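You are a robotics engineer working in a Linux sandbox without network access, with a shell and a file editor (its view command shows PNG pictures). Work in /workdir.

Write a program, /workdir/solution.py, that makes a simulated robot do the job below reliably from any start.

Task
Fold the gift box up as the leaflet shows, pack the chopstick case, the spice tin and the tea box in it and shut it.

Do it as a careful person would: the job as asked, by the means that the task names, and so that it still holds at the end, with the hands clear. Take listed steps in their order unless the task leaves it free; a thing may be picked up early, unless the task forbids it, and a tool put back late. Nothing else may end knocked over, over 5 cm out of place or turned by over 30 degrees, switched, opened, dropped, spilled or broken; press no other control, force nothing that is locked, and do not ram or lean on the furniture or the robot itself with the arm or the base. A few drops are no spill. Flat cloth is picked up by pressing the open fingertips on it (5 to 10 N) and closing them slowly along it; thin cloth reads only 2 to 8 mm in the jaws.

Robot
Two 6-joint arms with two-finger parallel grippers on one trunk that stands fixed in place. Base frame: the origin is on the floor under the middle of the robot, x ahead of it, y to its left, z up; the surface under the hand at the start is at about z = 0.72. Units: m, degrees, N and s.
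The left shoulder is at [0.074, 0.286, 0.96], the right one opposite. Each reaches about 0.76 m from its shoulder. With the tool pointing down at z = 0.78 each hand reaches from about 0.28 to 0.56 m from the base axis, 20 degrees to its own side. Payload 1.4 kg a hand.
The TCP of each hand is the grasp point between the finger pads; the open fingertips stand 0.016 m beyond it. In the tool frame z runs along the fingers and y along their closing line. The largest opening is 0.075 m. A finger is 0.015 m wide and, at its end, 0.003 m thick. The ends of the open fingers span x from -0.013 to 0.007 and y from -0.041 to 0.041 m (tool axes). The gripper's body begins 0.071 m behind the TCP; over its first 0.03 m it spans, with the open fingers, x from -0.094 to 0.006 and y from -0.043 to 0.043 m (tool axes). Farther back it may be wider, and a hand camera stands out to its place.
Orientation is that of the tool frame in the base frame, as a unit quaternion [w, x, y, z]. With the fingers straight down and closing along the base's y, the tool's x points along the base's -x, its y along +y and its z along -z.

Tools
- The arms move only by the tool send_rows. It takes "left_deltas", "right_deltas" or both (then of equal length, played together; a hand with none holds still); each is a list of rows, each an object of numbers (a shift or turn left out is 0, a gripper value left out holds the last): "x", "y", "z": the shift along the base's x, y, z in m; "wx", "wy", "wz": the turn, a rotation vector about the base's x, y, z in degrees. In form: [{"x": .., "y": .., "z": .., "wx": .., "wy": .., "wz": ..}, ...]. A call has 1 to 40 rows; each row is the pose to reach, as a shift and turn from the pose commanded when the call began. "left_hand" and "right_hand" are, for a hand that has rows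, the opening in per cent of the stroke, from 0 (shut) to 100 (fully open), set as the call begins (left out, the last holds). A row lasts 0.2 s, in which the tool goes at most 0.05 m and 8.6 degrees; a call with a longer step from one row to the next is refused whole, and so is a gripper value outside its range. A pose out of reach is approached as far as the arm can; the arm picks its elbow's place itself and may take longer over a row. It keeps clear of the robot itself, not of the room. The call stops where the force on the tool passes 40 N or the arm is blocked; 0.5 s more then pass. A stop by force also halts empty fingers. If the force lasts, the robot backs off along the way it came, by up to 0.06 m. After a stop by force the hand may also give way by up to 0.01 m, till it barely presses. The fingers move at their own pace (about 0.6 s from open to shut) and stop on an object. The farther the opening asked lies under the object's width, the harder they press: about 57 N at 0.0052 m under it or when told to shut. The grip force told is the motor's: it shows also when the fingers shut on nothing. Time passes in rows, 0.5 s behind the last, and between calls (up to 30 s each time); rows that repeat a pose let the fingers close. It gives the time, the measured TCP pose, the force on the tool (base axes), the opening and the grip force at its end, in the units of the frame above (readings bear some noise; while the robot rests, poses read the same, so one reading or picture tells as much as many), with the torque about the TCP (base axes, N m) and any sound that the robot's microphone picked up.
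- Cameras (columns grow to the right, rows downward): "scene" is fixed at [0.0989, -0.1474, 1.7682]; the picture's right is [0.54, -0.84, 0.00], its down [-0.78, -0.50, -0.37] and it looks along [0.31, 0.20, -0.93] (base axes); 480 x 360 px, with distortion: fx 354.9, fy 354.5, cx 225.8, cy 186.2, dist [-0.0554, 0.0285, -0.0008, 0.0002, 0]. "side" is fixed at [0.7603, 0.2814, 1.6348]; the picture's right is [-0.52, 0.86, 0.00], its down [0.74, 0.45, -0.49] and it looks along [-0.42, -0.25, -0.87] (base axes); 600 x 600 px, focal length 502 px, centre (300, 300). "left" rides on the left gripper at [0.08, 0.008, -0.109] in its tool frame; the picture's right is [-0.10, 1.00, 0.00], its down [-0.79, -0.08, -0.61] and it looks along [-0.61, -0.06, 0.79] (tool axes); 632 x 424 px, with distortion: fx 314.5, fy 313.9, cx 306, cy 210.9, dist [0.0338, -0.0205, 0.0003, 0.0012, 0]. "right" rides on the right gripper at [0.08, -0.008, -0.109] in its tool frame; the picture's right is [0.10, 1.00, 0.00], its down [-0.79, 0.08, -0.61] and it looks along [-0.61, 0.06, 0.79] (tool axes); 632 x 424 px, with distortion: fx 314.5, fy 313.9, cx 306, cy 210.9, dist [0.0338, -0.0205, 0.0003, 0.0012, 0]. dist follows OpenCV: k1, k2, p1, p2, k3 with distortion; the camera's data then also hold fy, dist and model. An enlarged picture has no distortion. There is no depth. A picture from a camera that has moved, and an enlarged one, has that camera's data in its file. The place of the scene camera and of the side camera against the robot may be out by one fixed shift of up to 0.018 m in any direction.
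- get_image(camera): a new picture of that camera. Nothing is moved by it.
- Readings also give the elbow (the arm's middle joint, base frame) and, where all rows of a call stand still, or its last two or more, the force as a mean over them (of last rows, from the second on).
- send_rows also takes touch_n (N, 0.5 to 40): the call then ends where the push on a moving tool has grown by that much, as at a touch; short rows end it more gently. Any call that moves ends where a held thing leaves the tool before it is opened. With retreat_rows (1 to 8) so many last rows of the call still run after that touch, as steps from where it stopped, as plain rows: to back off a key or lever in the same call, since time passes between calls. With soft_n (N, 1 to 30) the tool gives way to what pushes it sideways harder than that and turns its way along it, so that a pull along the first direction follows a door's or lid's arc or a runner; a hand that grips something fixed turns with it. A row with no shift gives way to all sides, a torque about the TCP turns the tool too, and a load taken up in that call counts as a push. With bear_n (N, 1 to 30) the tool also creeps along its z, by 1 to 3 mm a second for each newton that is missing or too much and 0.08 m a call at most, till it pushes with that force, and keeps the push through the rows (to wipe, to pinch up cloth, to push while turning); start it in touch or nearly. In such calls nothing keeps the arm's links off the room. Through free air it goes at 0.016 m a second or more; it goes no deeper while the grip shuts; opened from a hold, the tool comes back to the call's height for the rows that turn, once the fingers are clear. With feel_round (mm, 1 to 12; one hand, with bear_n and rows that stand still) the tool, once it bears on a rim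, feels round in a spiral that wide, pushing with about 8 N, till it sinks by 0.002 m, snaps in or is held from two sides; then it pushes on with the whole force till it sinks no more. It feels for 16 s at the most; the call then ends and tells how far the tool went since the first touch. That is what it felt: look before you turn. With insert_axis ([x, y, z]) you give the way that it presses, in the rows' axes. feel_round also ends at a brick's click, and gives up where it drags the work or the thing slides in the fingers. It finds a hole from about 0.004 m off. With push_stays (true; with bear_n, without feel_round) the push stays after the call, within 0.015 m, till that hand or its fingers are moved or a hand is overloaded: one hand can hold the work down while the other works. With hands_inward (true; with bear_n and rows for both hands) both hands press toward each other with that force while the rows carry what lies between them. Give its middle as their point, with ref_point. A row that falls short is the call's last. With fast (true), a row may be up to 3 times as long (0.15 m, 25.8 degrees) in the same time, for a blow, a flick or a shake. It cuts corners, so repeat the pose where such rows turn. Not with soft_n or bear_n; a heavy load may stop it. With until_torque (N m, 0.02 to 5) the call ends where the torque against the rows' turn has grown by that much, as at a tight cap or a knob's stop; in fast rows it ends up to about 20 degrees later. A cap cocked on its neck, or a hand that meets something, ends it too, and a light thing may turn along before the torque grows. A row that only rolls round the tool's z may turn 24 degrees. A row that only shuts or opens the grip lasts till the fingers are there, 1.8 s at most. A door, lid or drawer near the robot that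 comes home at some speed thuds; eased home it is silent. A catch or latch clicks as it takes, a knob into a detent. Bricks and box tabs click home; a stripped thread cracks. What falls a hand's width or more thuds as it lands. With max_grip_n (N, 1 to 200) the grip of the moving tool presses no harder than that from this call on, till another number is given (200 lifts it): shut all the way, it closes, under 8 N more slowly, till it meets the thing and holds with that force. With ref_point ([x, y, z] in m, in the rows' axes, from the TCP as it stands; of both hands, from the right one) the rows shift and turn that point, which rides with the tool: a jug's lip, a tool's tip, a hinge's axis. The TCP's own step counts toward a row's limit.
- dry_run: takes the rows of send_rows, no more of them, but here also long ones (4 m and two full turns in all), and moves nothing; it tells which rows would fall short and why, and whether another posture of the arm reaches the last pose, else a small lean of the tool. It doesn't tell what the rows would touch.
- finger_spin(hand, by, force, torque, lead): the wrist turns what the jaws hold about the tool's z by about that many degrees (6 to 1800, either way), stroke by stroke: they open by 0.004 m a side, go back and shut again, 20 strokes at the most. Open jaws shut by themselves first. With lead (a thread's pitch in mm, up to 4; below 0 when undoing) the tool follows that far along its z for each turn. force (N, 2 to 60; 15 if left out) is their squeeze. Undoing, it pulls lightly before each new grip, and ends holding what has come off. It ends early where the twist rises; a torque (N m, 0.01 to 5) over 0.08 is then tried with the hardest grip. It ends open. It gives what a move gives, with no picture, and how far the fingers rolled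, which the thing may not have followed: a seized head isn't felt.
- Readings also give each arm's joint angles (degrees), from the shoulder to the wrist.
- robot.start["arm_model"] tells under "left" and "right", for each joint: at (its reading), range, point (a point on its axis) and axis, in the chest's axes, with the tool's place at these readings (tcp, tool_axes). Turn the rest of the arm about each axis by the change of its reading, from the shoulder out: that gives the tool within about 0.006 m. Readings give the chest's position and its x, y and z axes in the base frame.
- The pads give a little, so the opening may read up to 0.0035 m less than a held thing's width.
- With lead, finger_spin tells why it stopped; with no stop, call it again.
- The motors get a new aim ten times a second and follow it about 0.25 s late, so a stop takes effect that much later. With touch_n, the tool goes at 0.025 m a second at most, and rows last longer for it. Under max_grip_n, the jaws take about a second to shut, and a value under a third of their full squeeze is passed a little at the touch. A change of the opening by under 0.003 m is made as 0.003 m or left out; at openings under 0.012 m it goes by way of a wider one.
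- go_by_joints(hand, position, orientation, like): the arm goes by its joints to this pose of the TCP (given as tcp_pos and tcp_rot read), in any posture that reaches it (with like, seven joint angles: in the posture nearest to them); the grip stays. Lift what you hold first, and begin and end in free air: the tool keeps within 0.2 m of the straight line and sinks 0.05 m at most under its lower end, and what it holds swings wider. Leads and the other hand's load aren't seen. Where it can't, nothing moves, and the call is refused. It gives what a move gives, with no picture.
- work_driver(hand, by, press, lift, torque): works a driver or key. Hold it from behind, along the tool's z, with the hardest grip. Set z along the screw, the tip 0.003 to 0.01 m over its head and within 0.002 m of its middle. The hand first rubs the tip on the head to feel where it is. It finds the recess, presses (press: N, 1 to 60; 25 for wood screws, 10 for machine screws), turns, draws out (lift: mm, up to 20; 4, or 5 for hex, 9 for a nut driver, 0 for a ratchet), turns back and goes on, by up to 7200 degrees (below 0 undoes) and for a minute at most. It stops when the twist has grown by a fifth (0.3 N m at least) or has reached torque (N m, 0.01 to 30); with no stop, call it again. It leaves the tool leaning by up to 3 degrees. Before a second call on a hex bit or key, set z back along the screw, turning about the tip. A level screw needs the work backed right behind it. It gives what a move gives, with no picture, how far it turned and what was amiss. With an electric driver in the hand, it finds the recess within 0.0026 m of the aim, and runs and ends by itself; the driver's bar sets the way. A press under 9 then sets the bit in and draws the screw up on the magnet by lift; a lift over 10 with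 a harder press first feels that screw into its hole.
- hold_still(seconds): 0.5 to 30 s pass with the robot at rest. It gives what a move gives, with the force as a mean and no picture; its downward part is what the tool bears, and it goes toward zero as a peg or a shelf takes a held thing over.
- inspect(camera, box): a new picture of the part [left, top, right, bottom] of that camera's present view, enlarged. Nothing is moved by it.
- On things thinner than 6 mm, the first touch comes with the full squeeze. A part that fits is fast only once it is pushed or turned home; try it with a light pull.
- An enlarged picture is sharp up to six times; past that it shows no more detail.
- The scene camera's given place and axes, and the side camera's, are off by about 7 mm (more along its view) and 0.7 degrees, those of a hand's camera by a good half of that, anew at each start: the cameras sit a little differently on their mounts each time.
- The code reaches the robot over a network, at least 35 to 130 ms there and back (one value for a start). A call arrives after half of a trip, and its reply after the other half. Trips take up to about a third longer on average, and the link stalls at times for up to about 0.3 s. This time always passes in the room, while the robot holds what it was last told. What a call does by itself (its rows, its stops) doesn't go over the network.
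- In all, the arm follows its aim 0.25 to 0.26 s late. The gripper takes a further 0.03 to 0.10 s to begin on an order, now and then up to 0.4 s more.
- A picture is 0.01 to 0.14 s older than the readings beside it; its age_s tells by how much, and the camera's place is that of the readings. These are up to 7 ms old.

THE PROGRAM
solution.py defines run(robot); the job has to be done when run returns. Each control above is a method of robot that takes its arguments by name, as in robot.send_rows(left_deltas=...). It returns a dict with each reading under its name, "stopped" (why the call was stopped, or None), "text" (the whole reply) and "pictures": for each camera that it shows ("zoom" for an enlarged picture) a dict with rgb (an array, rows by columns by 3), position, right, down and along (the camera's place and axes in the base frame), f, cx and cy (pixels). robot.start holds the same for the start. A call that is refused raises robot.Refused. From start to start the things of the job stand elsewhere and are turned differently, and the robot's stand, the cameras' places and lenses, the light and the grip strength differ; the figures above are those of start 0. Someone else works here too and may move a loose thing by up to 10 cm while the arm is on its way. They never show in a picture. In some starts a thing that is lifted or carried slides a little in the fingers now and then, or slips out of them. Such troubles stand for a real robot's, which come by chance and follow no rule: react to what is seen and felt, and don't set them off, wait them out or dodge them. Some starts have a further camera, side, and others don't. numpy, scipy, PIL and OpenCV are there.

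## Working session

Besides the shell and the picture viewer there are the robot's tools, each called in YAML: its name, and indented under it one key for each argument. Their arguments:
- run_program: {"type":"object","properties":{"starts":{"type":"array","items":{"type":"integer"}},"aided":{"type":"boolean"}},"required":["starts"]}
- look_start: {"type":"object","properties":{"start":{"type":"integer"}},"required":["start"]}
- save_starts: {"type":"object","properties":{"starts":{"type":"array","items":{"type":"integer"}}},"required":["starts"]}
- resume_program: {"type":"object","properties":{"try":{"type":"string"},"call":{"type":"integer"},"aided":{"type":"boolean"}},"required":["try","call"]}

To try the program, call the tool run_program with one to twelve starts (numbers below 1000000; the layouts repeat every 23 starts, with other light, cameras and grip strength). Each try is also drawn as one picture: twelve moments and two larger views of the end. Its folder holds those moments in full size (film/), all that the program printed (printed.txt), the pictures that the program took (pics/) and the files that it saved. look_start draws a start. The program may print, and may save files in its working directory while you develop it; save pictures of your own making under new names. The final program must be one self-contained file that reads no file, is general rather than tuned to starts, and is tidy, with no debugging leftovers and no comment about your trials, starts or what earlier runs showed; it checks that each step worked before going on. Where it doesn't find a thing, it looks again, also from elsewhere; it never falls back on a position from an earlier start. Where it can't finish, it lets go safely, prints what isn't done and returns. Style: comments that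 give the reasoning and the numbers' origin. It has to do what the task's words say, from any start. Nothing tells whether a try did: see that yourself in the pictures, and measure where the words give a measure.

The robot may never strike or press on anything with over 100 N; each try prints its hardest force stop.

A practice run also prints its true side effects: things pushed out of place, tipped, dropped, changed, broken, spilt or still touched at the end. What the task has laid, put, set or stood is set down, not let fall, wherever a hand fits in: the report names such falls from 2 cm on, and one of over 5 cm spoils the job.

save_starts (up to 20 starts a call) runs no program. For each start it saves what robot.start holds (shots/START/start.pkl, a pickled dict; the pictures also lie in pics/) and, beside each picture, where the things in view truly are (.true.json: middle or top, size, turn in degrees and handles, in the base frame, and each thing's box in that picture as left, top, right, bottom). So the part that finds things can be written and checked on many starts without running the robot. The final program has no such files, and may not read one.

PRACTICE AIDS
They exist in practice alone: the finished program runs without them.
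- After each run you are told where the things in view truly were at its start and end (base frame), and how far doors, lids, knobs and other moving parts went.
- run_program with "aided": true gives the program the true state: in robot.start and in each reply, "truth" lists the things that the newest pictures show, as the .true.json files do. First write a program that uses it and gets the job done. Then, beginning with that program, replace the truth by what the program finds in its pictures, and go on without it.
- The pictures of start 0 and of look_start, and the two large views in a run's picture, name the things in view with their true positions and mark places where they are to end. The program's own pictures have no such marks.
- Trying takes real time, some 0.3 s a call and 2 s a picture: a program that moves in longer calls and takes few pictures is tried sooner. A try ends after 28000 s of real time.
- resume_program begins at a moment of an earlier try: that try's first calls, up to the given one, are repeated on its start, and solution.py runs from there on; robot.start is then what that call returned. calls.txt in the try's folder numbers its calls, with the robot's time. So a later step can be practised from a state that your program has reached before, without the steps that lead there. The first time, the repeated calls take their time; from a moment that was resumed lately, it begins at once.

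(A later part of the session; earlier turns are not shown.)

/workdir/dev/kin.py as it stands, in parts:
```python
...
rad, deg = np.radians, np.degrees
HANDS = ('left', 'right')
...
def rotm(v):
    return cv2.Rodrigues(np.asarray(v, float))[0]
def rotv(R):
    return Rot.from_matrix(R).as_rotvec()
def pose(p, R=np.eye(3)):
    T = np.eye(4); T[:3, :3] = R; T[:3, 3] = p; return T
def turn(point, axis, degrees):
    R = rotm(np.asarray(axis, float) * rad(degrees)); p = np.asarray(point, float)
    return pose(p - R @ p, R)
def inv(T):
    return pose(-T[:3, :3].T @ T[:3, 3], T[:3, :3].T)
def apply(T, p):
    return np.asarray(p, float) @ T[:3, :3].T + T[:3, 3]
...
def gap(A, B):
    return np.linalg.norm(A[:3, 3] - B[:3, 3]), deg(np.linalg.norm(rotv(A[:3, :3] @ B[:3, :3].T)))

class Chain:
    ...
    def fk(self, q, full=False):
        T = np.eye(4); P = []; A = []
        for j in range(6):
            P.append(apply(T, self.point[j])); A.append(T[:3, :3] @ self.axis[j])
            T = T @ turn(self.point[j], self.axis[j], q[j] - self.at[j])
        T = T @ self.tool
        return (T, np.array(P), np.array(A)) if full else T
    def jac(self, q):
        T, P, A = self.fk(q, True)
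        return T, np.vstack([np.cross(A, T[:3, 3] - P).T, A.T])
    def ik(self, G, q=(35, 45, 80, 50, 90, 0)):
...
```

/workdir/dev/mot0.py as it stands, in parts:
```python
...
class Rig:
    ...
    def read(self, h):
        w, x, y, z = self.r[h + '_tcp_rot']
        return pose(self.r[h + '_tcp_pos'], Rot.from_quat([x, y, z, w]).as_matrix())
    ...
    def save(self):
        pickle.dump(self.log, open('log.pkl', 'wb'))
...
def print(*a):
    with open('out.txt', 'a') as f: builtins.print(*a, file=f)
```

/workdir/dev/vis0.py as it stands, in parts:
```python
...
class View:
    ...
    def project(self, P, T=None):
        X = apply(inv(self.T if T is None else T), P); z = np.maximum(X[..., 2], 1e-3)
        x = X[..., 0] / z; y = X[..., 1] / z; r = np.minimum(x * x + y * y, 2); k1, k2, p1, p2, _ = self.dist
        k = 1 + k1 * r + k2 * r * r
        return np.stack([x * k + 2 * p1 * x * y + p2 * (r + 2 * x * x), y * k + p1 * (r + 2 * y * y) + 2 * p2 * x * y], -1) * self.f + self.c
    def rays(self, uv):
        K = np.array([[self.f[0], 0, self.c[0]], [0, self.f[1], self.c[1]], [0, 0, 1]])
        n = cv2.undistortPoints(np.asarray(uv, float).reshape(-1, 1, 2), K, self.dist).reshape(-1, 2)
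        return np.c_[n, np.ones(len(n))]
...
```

```bash
cd /workdir; cat > dev/a4.py <<'E'
exec(open('dev/kin.py').read())
from scipy.optimize import least_squares
np.set_printoptions(precision=2, suppress=True, linewidth=200)
out=pickle.load(open('dev/cal.pkl','rb'))
def grav(ch,q):
    T,P,A=ch.fk(q,True)
    ms=[(1,1.3,(P[1]+P[2])/2),(2,.9,(P[2]+P[3])/2),(3,.45,P[4]),(4,.35,P[5]),(5,.6,apply(T,[-.035,0,-.085]))]
    return np.array([sum(m*np.cross(c-P[j],[0,0,-9.81])@A[j] for k,m,c in ms if k>=j) for j in range(6)])
for (s,h),D in out.items():
    fr,am,cp,tr=pickle.load(open(f'runs/005_start{s}/fr.pkl','rb'))
    ch=Chain({'arm_model':am,'chest position':cp},h)
    for d in D:
        d['q']=ch.ik(d['f']['T'],d['f']['q2'])[0]; d['g']=grav(ch,d['q']); d['M']=inv(ch.fk(d['q']))@d['Tr']
        d['W']=np.linalg.cholesky(np.linalg.inv(d['C']+np.diag([.0003**2]*3+[.001**2]*3))).T
    def pred(x,d):
        q=d['q']+x[:6]+x[12:18]*d['g']+x[18:24]*np.tanh(d['g']/.03)+x[24:30]*np.sign(d['f']['dq'])
        return ch.fk(q)@d['M']@pose(x[6:9]/1e3,rotm(rad(x[9:12])))
    for name,use in (('off',range(12)),('+flex',range(18)),('+gravlash',range(24)),('+dirlash',range(30))):
        use=list(use)
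        def full(y): x=np.zeros(30);x[use]=y;return x
        def f(y):
            x=full(y);r=[]
            for d in D:
                E=inv(d['T'])@pred(x,d); r+=list(d['W']@np.r_[E[:3,3],rotv(E[:3,:3])])
            return np.r_[r,y/5]
        x=full(least_squares(f,np.zeros(len(use)),loss='soft_l1').x)
        e=np.array([(pred(x,d)@inv(d['M']))[:3,3]-(d['T']@inv(d['M']))[:3,3] for d in D])*1e3
        print(s,h,name,'tcp rms',e.std(0),'max %.1f'%abs(e).max(),'rot %.2f'%np.mean([gap(pred(x,d),d['T'])[1] for d in D]))
    print(x.reshape(5,6))
print(np.array([d['g'] for d in D[:5]]))
E
python3 dev/a4.py
```

```text
4 left off tcp rms [2.39 4.7  3.38] max 10.3 rot 0.71
4 left +flex tcp rms [2.26 4.43 2.45] max 10.4 rot 0.80
4 left +gravlash tcp rms [2.21 4.49 2.34] max 11.5 rot 0.80
4 left +dirlash tcp rms [2.06 4.33 1.84] max 9.2 rot 0.75
[[  0.73  -2.35   2.27  -7.97  -2.06  -0.61]
 [ -0.86   8.2  -13.31  -0.18   1.64  -0.46]
 [  0.     0.24   0.2   -0.12  -0.2   -0.27]
 [ -0.    -2.35   2.27  -0.03   0.13   0.27]
 [ -0.16  -0.19  -0.02   0.1   -0.21  -0.15]]
4 right off tcp rms [1.26 2.05 1.36] max 4.4 rot 0.43
4 right +flex tcp rms [1.09 1.98 1.25] max 4.3 rot 0.43
4 right +gravlash tcp rms [1.06 2.01 1.24] max 4.3 rot 0.43
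4 right +dirlash tcp rms [0.56 1.67 0.88] max 3.2 rot 0.38
[[-1.5   0.49 -0.83  2.13 -0.58  0.77]
 [-0.93  2.09 -0.88 -0.14 -1.12  1.43]
 [ 0.   -0.    0.16  0.38 -0.31 -1.64]
 [ 0.    0.49 -0.83  0.08  0.11 -0.12]
 [-0.16 -0.1   0.   -0.04 -0.19 -0.13]]
13 left off tcp rms [1.1  1.24 1.26] max 3.2 rot 0.43
13 left +flex tcp rms [0.94 1.33 1.17] max 3.3 rot 0.42
13 left +gravlash tcp rms [0.94 1.33 1.17] max 3.3 rot 0.42
13 left +dirlash tcp rms [0.76 0.68 0.87] max 2.3 rot 0.35
[[-0.24 -0.41  0.49 -1.27 -0.32 -1.03]
 [ 0.99 -1.15  9.17 -0.41 -0.84  1.56]
 [ 0.    0.06 -0.01  0.51  0.18 -0.95]
 [ 0.   -0.41  0.49  0.09  0.04 -0.16]
 [-0.2  -0.07 -0.07 -0.07 -0.14 -0.12]]
13 right off tcp rms [1.61 2.43 1.49] max 5.7 rot 0.57
13 right +flex tcp rms [1.35 2.38 1.36] max 5.9 rot 0.60
13 right +gravlash tcp rms [1.3  2.46 1.36] max 5.7 rot 0.58
13 right +dirlash tcp rms [1.16 2.32 1.2 ] max 4.6 rot 0.53
[[-2.07  1.21 -0.81  2.98 -1.82 -1.97]
 [ 1.65  0.94 -3.93 -0.64 -1.96  2.89]
 [ 0.   -0.09  0.05 -0.11  1.79 -1.44]
 [-0.    1.22 -0.81  0.46 -0.38  0.18]
 [-0.13 -0.12 -0.07  0.07 -0.15 -0.05]]
[[ 0.    8.75  4.01  0.11  0.39 -0.03]
 [ 0.    7.5   4.71  0.7  -0.16  0.02]
 [ 0.    9.1   4.79  0.65 -0.19  0.02]
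 [ 0.   10.84  4.95  0.58 -0.04  0.  ]
 [ 0.    6.24  5.02  1.2   0.08 -0.03]]
```

```bash
cd /workdir; cat > dev/a5.py <<'E'
exec(open('dev/a4.py').read().split('for (s,h),D')[0])
def fk2(ch,q,geo):
    T=np.eye(4)
    for j in range(6):
        G=pose(geo[j,:3]/1e3)@turn(ch.point[j],geo[j,3:],1.)
        T=T@G@turn(ch.point[j],ch.axis[j],q[j]-ch.at[j])
    return T@ch.tool
for (s,h),D in out.items():
    fr,am,cp,tr=pickle.load(open(f'runs/005_start{s}/fr.pkl','rb'))
    ch=Chain({'arm_model':am,'chest position':cp},h)
    for d in D:
        d['q']=ch.ik(d['f']['T'],d['f']['q2'])[0]; d['g']=grav(ch,d['q']); d['M']=inv(ch.fk(d['q']))@d['Tr']
        d['W']=np.linalg.cholesky(np.linalg.inv(d['C']+np.diag([.0003**2]*3+[.001**2]*3))).T
    qm=np.mean([d['q'] for d in D],0)
    if s==4 and h=='left': print('M',np.mean([d['M'][:3,3] for d in D],0)*1e3,np.std([d['M'][:3,3] for d in D],0)*1e3,qm,np.std([d['q'] for d in D],0),[int(d['n']) for d in D])
    def pred(x,d):
        q=d['q']+x[:6]+x[12:18]*d['g']+x[18:24]*np.sin(rad(d['q']-qm))+x[24:30]*np.sign(d['f']['dq'])+x[30:36]*(1-np.cos(rad(d['q']-qm)))*3
        return fk2(ch,q,x[36:].reshape(6,6))@d['M']@pose(x[6:9]/1e3,rotm(rad(x[9:12])))
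    b=list(range(12))+list(range(24,30))
    for name,use in (('gain',b+list(range(18,24))),('base',b+list(range(36,42))),('gain+flex',range(30)),('gain2+flex',range(36))):
        use=list(use)
        def full(y): x=np.zeros(72);x[use]=y;return x
        def f(y):
            x=full(y);r=[]
            for d in D:
                E=inv(d['T'])@pred(x,d); r+=list(d['W']@np.r_[E[:3,3],rotv(E[:3,:3])])
            return np.r_[r,y/5]
        x=full(least_squares(f,np.zeros(len(use)),max_nfev=8).x)
        e=np.array([(pred(x,d)@inv(d['M']))[:3,3]-(d['T']@inv(d['M']))[:3,3] for d in D])*1e3
        print(s,h,name,'tcp rms',e.std(0),'max %.1f'%abs(e).max(),'rot %.2f'%np.mean([gap(pred(x,d),d['T'])[1] for d in D]))
    print(x.reshape(-1,6)[:6])
E
python3 dev/a5.py
```

```text
M [  80.06    8.13 -109.92] [0.23 0.31 0.33] [ 41.55  30.06 102.58  33.15  92.38 -18.36] [12.59 17.77 27.38 21.36 21.11 35.14] [181, 124, 153, 159, 150, 174, 116, 143, 172, 201, 166, 235, 223, 115, 162, 184, 154, 141, 161, 150]
4 left gain tcp rms [2.06 3.13 1.74] max 8.0 rot 0.76
4 left base tcp rms [2.05 1.01 1.44] max 5.7 rot 0.25
4 left gain+flex tcp rms [1.97 2.87 1.6 ] max 6.8 rot 0.77
4 left gain2+flex tcp rms [1.91 2.92 1.54] max 7.0 rot 0.73
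[[  0.75  -0.96   5.87  -8.07  -2.02  -2.33]
 [ -3.64   7.3  -11.65   0.12   2.39  -1.68]
 [ -0.    -0.3   -0.01   0.23   1.62  28.37]
 [  2.06   2.68  -1.32  -0.87   1.26  -0.07]
 [ -0.12  -0.09  -0.01   0.03  -0.17  -0.19]
 [ -0.54   0.65  -0.31  -0.25  -0.27   0.38]]
4 right gain tcp rms [0.81 1.34 0.83] max 2.8 rot 0.41
4 right base tcp rms [0.7  0.48 0.62] max 1.9 rot 0.18
4 right gain+flex tcp rms [0.57 1.14 0.89] max 2.4 rot 0.38
4 right gain2+flex tcp rms [0.57 1.13 0.87] max 2.3 rot 0.37
[[-1.51  1.95 -3.31  2.28 -0.62  1.48]
 [-2.31  2.41 -2.6  -0.25 -0.79  0.83]
 [ 0.   -0.07  0.47  0.03 -0.6  -9.71]
 [-0.91  0.81  0.63  0.24 -0.75 -0.17]
 [-0.19 -0.11 -0.01 -0.05 -0.18 -0.09]
 [-0.01 -0.15  0.03  0.03 -0.2  -0.08]]
13 left gain tcp rms [0.76 0.7  0.89] max 2.3 rot 0.36
13 left base tcp rms [0.84 0.88 0.57] max 1.9 rot 0.26
13 left gain+flex tcp rms [0.72 0.65 0.91] max 2.5 rot 0.33
13 left gain2+flex tcp rms [0.69 0.73 0.89] max 2.6 rot 0.32
[[-0.2  -0.66  0.69 -0.8  -0.35 -0.27]
 [ 2.73 -1.12  9.2  -0.58 -1.24  2.21]
 [ 0.    0.06  0.02  0.33 -3.23 -0.46]
 [-0.11 -0.01  0.06 -0.09 -2.12  0.17]
 [-0.21 -0.09 -0.06 -0.03 -0.13 -0.06]
 [-0.13 -0.02  0.09 -0.45 -0.25  0.11]]
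13 right gain tcp rms [1.48 1.56 1.1 ] max 3.4 rot 0.56
13 right base tcp rms [0.72 0.55 0.48] max 1.5 rot 0.19
13 right gain+flex tcp rms [1.31 1.48 1.21] max 3.4 rot 0.55
13 right gain2+flex tcp rms [1.2  1.51 1.14] max 3.5 rot 0.54
[[-2.12  4.18 -5.54  4.05 -1.96 -4.16]
 [ 6.4   1.4  -4.94 -0.85 -3.39  4.5 ]
 [-0.   -0.25  0.82 -1.04 -5.02 -1.9 ]
 [-1.05  1.56  0.81 -0.45 -3.13 -0.05]
 [-0.15 -0.11 -0.05 -0.03 -0.11  0.  ]
 [ 0.23 -1.33  0.63 -0.47  0.85 -0.02]]
```

```bash
cd /workdir; python3 - <<'E'
s=open('dev/a5.py').read()
s=s.replace("(('gain',b+list(range(18,24))),('base',b+list(range(36,42))),('gain+flex',range(30)),('gain2+flex',range(36)))","(('allgeo',b+list(range(12,18))+list(range(36,72))),('base+flex+gain',list(range(30))+list(range(36,42))),('base+flex',b+list(range(12,17))+list(range(36,42))))").replace("[:6])\n","[:7]);print(np.linalg.norm(e,axis=1))\n").replace("max_nfev=8","max_nfev=10,loss='soft_l1'")
exec(s)
E
```

```text
M [  80.06    8.13 -109.92] [0.23 0.31 0.33] [ 41.55  30.06 102.58  33.15  92.38 -18.36] [12.59 17.77 27.38 21.36 21.11 35.14] [181, 124, 153, 159, 150, 174, 116, 143, 172, 201, 166, 235, 223, 115, 162, 184, 154, 141, 161, 150]
4 left allgeo tcp rms [4.84 6.41 6.22] max 18.8 rot 0.62
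4 left base+flex+gain tcp rms [6.08 4.28 5.88] max 17.9 rot 2.41
4 left base+flex tcp rms [6.1  4.57 6.63] max 20.3 rot 2.19
[[ 0.41 -0.64 -0.03 -1.17 -0.49  0.24]
 [-0.09 -0.11 -0.24 -0.92  0.15  0.03]
 [ 0.   -0.09  0.01 -0.29  0.35  0.  ]
 [ 0.    0.    0.    0.    0.    0.  ]
 [-0.22 -0.01  0.14  0.25 -0.15 -0.52]
 [ 0.    0.    0.    0.    0.    0.  ]
 [-0.35  0.13 -0.09 -0.63 -0.1  -0.41]]
[16.93 10.57 13.15 12.44 24.62 14.73 10.74 16.85 18.36  8.47 10.77 11.9  14.97  7.89 15.49  5.6   3.45 16.47 17.92 10.22]
4 right allgeo tcp rms [0.85 1.13 0.75] max 3.2 rot 0.21
4 right base+flex+gain tcp rms [1.07 1.23 1.43] max 3.5 rot 0.65
4 right base+flex tcp rms [0.95 1.4  1.48] max 3.4 rot 0.71
[[-0.74  0.01 -0.13  1.42 -0.25  0.9 ]
 [-0.22  0.35  0.01  0.12 -1.13  0.86]
 [ 0.    0.04 -0.06  0.86  0.1   0.  ]
 [ 0.    0.    0.    0.    0.    0.  ]
 [-0.16 -0.21  0.02 -0.09 -0.1  -0.05]
 [ 0.    0.    0.    0.    0.    0.  ]
 [ 0.24  0.06  0.27  0.24  0.35 -0.74]]
[1.41 1.41 1.87 1.91 2.56 2.4  2.75 4.61 1.32 1.5  3.69 3.32 2.64 0.94 1.04 3.26 1.55 3.52 1.83 1.12]
13 left allgeo tcp rms [1.31 1.73 0.63] max 3.9 rot 0.27
13 left base+flex+gain tcp rms [1.63 2.17 1.02] max 4.4 rot 0.38
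13 left base+flex tcp rms [1.75 2.36 1.05] max 5.1 rot 0.34
[[-0.01  1.01 -0.13 -1.3  -0.71 -1.23]
 [ 0.02 -0.13  0.95 -0.49 -0.56  1.12]
 [ 0.   -0.01 -0.01  0.05 -0.62  0.  ]
 [ 0.    0.    0.    0.    0.    0.  ]
 [-0.01 -0.05 -0.08 -0.06 -0.16 -0.09]
 [ 0.    0.    0.    0.    0.    0.  ]
 [ 0.35 -0.12 -0.48  0.69 -0.19  0.01]]
[2.36 1.67 1.06 3.97 4.13 5.41 2.3  2.11 2.22 2.92 5.77 3.35 4.01 3.23 1.91 2.95 1.13 3.39 2.52 1.66]
13 right allgeo tcp rms [2.95 1.63 1.53] max 6.6 rot 0.40
13 right base+flex+gain tcp rms [1.74 1.76 1.19] max 5.6 rot 0.52
13 right base+flex tcp rms [3.01 2.14 2.38] max 7.1 rot 1.03
[[-1.05  0.02  0.03  1.14 -0.81  0.4 ]
 [-0.2   0.19 -0.07  0.02 -0.14  0.93]
 [ 0.   -0.02  0.2   0.62  0.05  0.  ]
 [ 0.    0.    0.    0.    0.    0.  ]
 [ 0.02 -0.08 -0.32  0.06  0.04  0.05]
 [ 0.    0.    0.    0.    0.    0.  ]
 [ 0.19 -0.08  0.2   0.52  0.56 -1.05]]
[5.67 3.68 5.42 3.26 5.65 6.49 7.93 6.29 6.45 3.44 0.92 3.35 7.52 7.   3.98 5.4  6.44 6.86 5.38 5.77]
```

```bash
cd /workdir; python3 - <<'E'
s=open('dev/a5.py').read()
s=s.replace("(('gain',b+list(range(18,24))),('base',b+list(range(36,42))),('gain+flex',range(30)),('gain2+flex',range(36)))","(('allgeo',b+list(range(12,18))+list(range(36,72))),('base+flex+gain',list(range(30))+list(range(36,42))),('base+flex',b+list(range(12,17))+list(range(36,42))))").replace("[:6])\n","[[0,1,2,4,6]].tolist().__repr__()[:0],x[use]);print(np.linalg.norm(e,axis=1).round(1))\n").replace("max_nfev=8","method='lm',xtol=1e-3,ftol=1e-3")
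exec(s)
E
```

```text
M [  80.06    8.13 -109.92] [0.23 0.31 0.33] [ 41.55  30.06 102.58  33.15  92.38 -18.36] [12.59 17.77 27.38 21.36 21.11 35.14] [181, 124, 153, 159, 150, 174, 116, 143, 172, 201, 166, 235, 223, 115, 162, 184, 154, 141, 161, 150]
4 left allgeo tcp rms [1.32 0.78 0.84] max 3.6 rot 0.23
4 left base+flex+gain tcp rms [1.52 0.89 0.83] max 4.7 rot 0.20
4 left base+flex tcp rms [1.74 0.82 1.21] max 5.5 rot 0.25
 [ -0.5   -0.87   1.43  -7.4   -2.62   0.15   7.06   5.7   -9.96  -0.17  -0.09   0.7   -0.19  -0.1   -0.04  -0.09  -0.09  -0.15   0.     0.09   0.19   0.27   0.94 -19.4   -2.73   4.35   0.25  -0.83
   0.48]
[1.7 0.9 2.4 2.6 6.9 0.8 1.4 2.3 0.9 1.1 0.7 1.  2.  2.8 1.6 1.4 3.  1.  1.6 1.1]
4 right allgeo tcp rms [0.41 0.4  0.48] max 1.0 rot 0.11
4 right base+flex+gain tcp rms [0.45 0.36 0.49] max 1.1 rot 0.12
4 right base+flex tcp rms [0.53 0.34 0.5 ] max 1.5 rot 0.13
 [-0.27 -0.08  0.33  1.95 -0.88 -0.58  4.73  1.54 -1.89 -0.2  -2.73  3.11 -0.2  -0.1  -0.01 -0.03 -0.11 -0.11  0.    0.07  0.03  0.44  1.   10.52 -1.7  -2.35  0.32 -0.71 -0.28]
[0.4 0.4 0.5 1.  0.9 0.9 0.3 0.9 1.1 0.7 0.5 0.2 0.4 0.4 0.4 1.6 0.6 1.  0.9 1.2]
13 left allgeo tcp rms [0.5  0.72 0.46] max 1.7 rot 0.18
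13 left base+flex+gain tcp rms [0.66 0.76 0.48] max 1.8 rot 0.19
13 left base+flex tcp rms [0.64 0.79 0.49] max 2.0 rot 0.20
 [-0.03  0.33  0.67 -1.12 -0.85 -1.38  0.38 -1.14  8.81 -0.46 -0.38  1.01 -0.19 -0.07 -0.02 -0.06 -0.11 -0.1   0.    0.06  0.03  0.57  0.87  0.97  0.22 -0.18 -0.07 -1.21  0.03]
[0.3 1.1 0.6 0.6 0.9 0.9 0.9 1.4 0.6 1.8 1.  0.3 2.5 1.4 1.4 0.9 1.2 1.6 0.5 1.3]
13 right allgeo tcp rms [0.45 0.4  0.42] max 1.2 rot 0.14
13 right base+flex+gain tcp rms [0.55 0.5  0.45] max 1.1 rot 0.15
13 right base+flex tcp rms [0.59 0.53 0.46] max 1.2 rot 0.14
 [-0.3   0.2  -0.06  3.12 -2.29 -1.65  4.57  0.82 -5.2  -0.37 -2.87  3.65 -0.16 -0.09 -0.03 -0.06 -0.1  -0.11  0.    0.06  0.02  0.43  0.89 13.75 -4.55 -5.89  0.12 -0.92 -0.3 ]
[0.9 0.9 1.6 0.8 0.1 0.5 0.7 1.1 0.5 1.  0.4 0.9 0.7 0.7 0.9 1.4 0.9 1.2 1.1 0.7]
```

```bash
cd /workdir; cat > dev/a6.py <<'E'
exec(open('dev/a4.py').read().split('for (s,h),D')[0])
from PIL import Image
for s in (4,13):
    L=pickle.load(open(f'runs/005_start{s}/log.pkl','rb'))
    fr,am,cp,tr=pickle.load(open(f'runs/005_start{s}/fr.pkl','rb'))
    for h in HANDS:
        ch=Chain({'arm_model':am,'chest position':cp},h);E=[];Tq=[]
        for i,l in enumerate(L[:-1]):
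            if l['tag']!=h: continue
            f=fr[2*i+1];T,J=ch.jac(f['q2'])
            Tq.append(J.T@np.r_[l['r'][h+'_ft_force'],l['r'][h+'_ft_torque']]);E.append(rad(f['q2']-f['qc']))
        E=np.array(E);Tq=np.array(Tq)
        print(s,h,'kp',np.array([np.polyfit(E[:,j],Tq[:,j],1) for j in range(6)]).T.tolist().__class__ and np.array([np.polyfit(E[:,j],Tq[:,j],1)[0] for j in range(6)]),np.array([np.corrcoef(E[:,j],Tq[:,j])[0,1] for j in range(6)]))
        F=[f for f in fr if f['h']==h]
        e=np.array([f['qc']-f['q'] for f in F]);sg=np.sign([f['dq'] for f in F]);G=np.array([grav(ch,f['q']) for f in F]);N=np.array([f['N'] for f in F])
        for j in (1,2,3,4):
            A=np.c_[sg[:,j],sg[:,j]*abs(G[:,j]),np.ones(len(e)),G[:,j],sg[:,j]*(N==3)];x=np.linalg.lstsq(A,e[:,j],rcond=None)[0]
            print('   j',j,x,'res %.2f'%(A@x-e[:,j]).std())
ims=[]
for i in (0,3,10,16):
    s=pickle.load(open(f'shots/{i}/start.pkl','rb'))
    ims.append(np.hstack([cv2.resize(s['pictures'][h]['rgb'][130:230,200:430],None,fx=4,fy=4,interpolation=cv2.INTER_CUBIC) for h in HANDS]))
Image.fromarray(np.vstack(ims[:3])).save('dev/t.png')
E
python3 dev/a6.py
```

```text
4 left kp [46.68 16.41 58.48 -2.92 -4.66  4.44] [ 0.74  0.42  0.81 -0.07 -0.46  0.54]
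   j 1 [ 0.37  0.12 -0.12 -0.01  0.02] res 0.16
   j 2 [ 0.39  0.13  0.44 -0.15 -0.03] res 0.33
   j 3 [ 1.14  0.11  0.08 -0.2   0.2 ] res 0.27
   j 4 [ 0.8   0.99 -0.01 -0.28  0.25] res 0.13
4 right kp [ 32.3   11.29  65.03 -12.17   0.64   4.71] [ 0.58  0.36  0.84 -0.22  0.04  0.49]
   j 1 [ 0.7   0.09 -0.49  0.03 -0.02] res 0.17
   j 2 [ 1.33 -0.06 -0.01 -0.04 -0.1 ] res 0.22
   j 3 [ 0.71  0.36  0.04 -0.1   0.18] res 0.20
   j 4 [ 0.83  1.09  0.04 -0.54  0.19] res 0.16
13 left kp [41.89 17.87 59.85 -1.81 -4.37  2.5 ] [ 0.63  0.52  0.8  -0.04 -0.43  0.41]
   j 1 [ 0.6   0.09  0.06 -0.03 -0.04] res 0.20
   j 2 [ 0.15  0.16  0.13 -0.04  0.19] res 0.37
   j 3 [ 0.66  0.37 -0.08 -0.09  0.25] res 0.34
   j 4 [ 1.    0.86  0.05 -0.4   0.24] res 0.11
13 right kp [48.64  7.86 69.99 -6.86 -1.63  4.33] [ 0.66  0.27  0.8  -0.15 -0.19  0.48]
   j 1 [ 0.92  0.07 -0.24 -0.01 -0.09] res 0.20
   j 2 [ 1.01  0.    0.37 -0.08 -0.2 ] res 0.36
   j 3 [ 0.93  0.3  -0.19  0.19  0.18] res 0.29
   j 4 [ 0.87  1.46 -0.05 -0.48  0.36] res 0.14
```

View /workdir/dev/t.png

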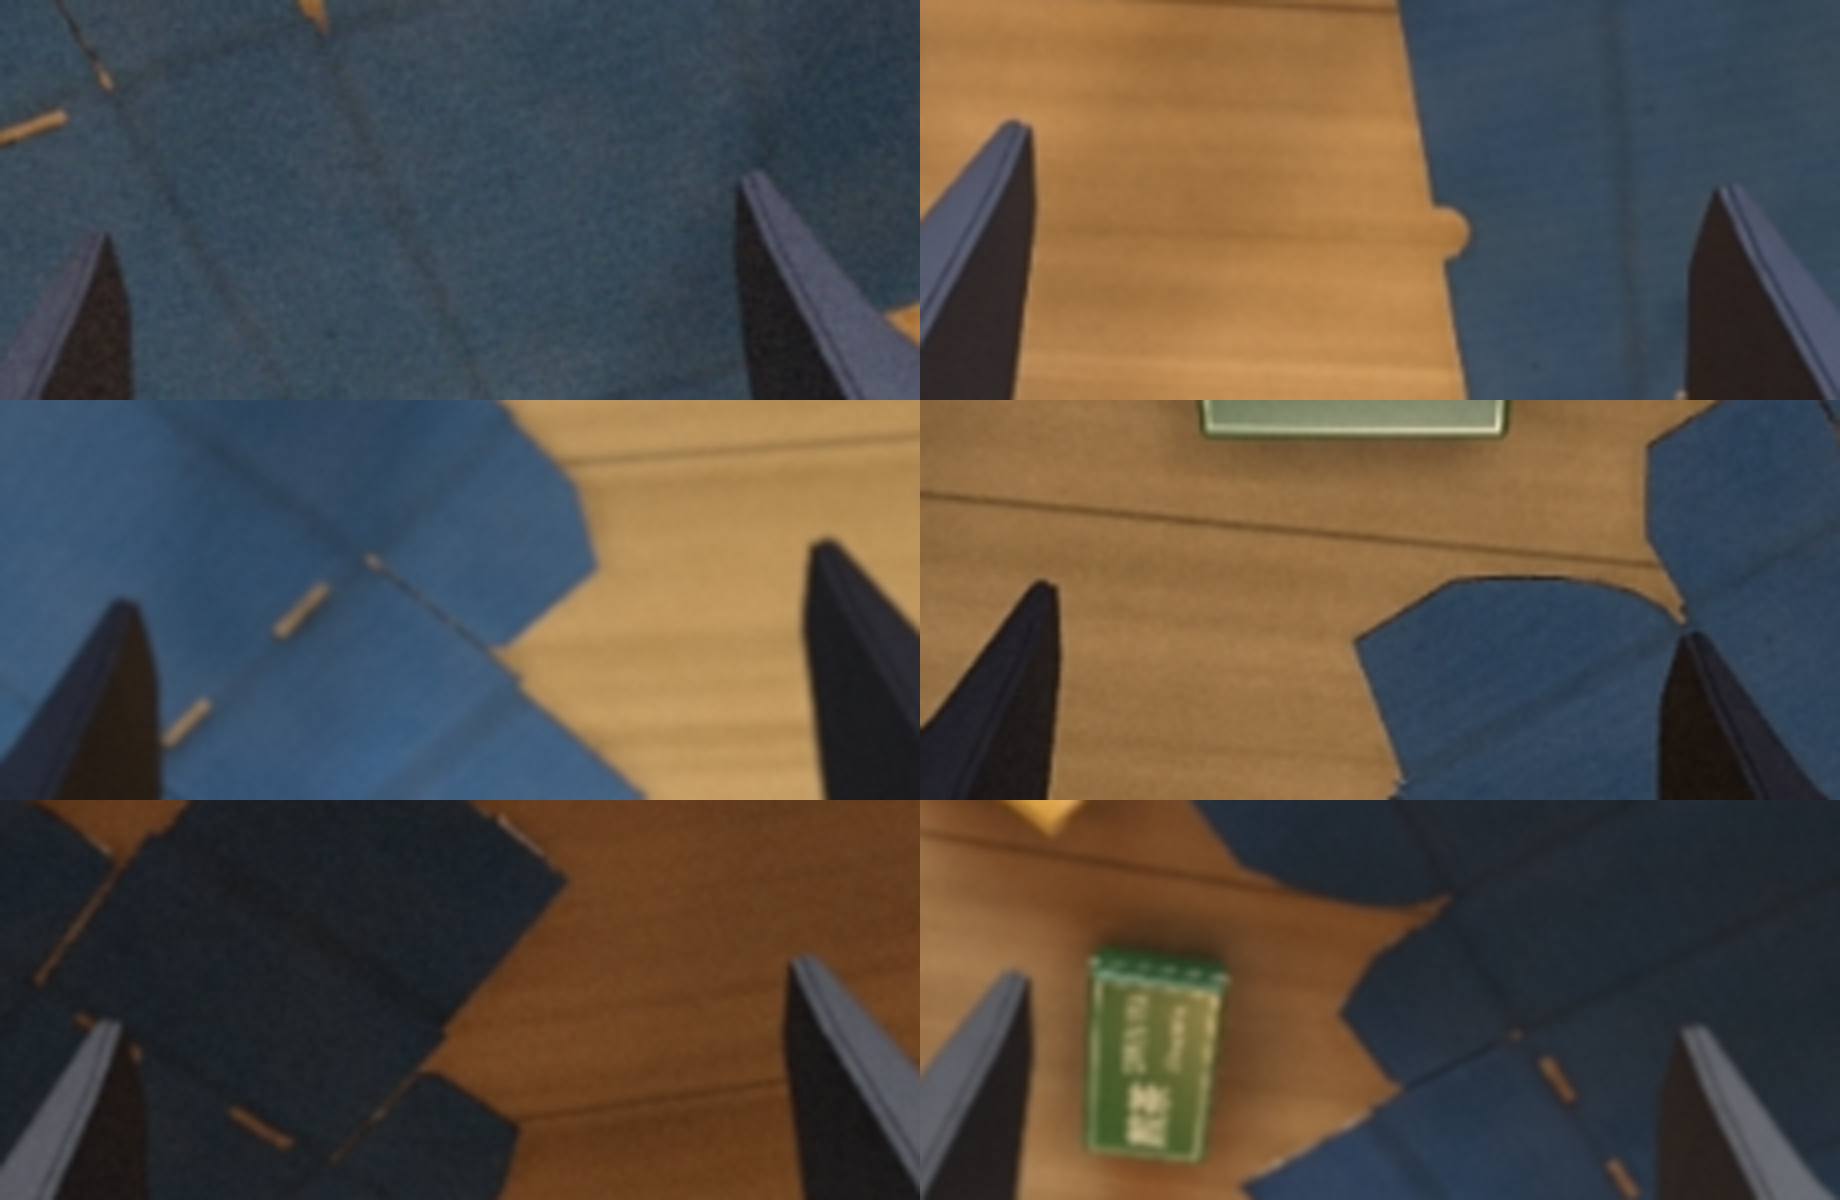

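```bash
cd /workdir; cat >> dev/vis0.py <<'E'
def find_tip(wood, uv, side):
    """apex of the finger's silhouette near pixel uv; wood: float image, >0 on wood"""
    u, v = int(uv[0]), int(uv[1]); k = 4
    w = cv2.resize(wood[v - 40:v + 50, u - 45:u + 45], None, fx=k, fy=k, interpolation=cv2.INTER_CUBIC)
    m = cv2.morphologyEx((w < 0).astype('u1'), cv2.MORPH_OPEN, cv2.getStructuringElement(cv2.MORPH_ELLIPSE, (13, 13)))
    n, lab = cv2.connectedComponents(m)
    c = np.bincount(lab[-1], minlength=2); c[0] = 0
    y, x = np.nonzero(lab == max(1, c.argmax()))
    if len(y) == 0 or y.min() < 20: return None
    top = y < y.min() + 2 * k
    width = (y == y.min() + 15 * k).sum() / k
    if not 11 < width < 21: return None
    return np.array([u - 45 + (x[top].mean() + .5) / k - .5, v - 40 + y.min() / k - .5])
def woodness(v):
    im = cv2.GaussianBlur(v.rgb.astype('f4'), (0, 0), 0.7); d = im[..., 0] - im[..., 2]
    near = cv2.GaussianBlur(cv2.dilate(d, np.ones((15, 15))), (0, 0), 2)
    return d - np.maximum(0.4 * near, 15)
E
cat > dev/a7.py <<'E'
exec(open('dev/kin.py').read()+open('dev/vis0.py').read())
np.set_printoptions(precision=2, suppress=True, linewidth=200)
R={}
for i in range(25):
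    s=pickle.load(open(f'shots/{i}/start.pkl','rb'))
    for h in HANDS:
        v=View(s['pictures'][h]);w,x,y,z=s[h+'_tcp_rot'];T=pose(s[h+'_tcp_pos'],Rot.from_quat([x,y,z,w]).as_matrix());M=inv(T)@v.T
        R.setdefault((h,'M'),[]).append(np.r_[M[:3,3]*1e3,deg(rotv(M[:3,:3]))])
        W=woodness(v);ps=[]
        for sd in (-1,1):
            t=find_tip(W,v.project([.005,sd*.039,.016],M),sd)
            if t is None: continue
            d=M[:3,:3]@v.rays(t)[0];p=M[:3,3]+d*(.015-M[2,3])/d[2];R.setdefault((h,sd),[]).append(p*1e3);ps.append(p*1e3)
        if len(ps)==2:R.setdefault('d',[]).append(ps[1]-ps[0])
for k,v in R.items():print(k,len(v),np.mean(v,0),np.std(v,0))
E
python3 dev/a7.py
```

```text
('left', 'M') 25 [  80.29    8.07 -110.56  -28.46  -31.37   91.79] [0.17 0.16 0.18 0.07 0.1  0.06]
('right', 'M') 25 [  80.17   -7.88 -108.02  -30.57  -27.71   81.11] [0.18 0.16 0.16 0.08 0.07 0.08]
('right', -1) 19 [  7.49 -38.34  15.  ] [3.4  3.97 0.  ]
('left', 1) 8 [ 5.24 39.45 15.  ] [6.83 7.76 0.  ]
('right', 1) 2 [ 6.37 37.23 15.  ] [1.   1.58 0.  ]
d 1 [-4.75 86.65 -0.  ] [0. 0. 0.]
```

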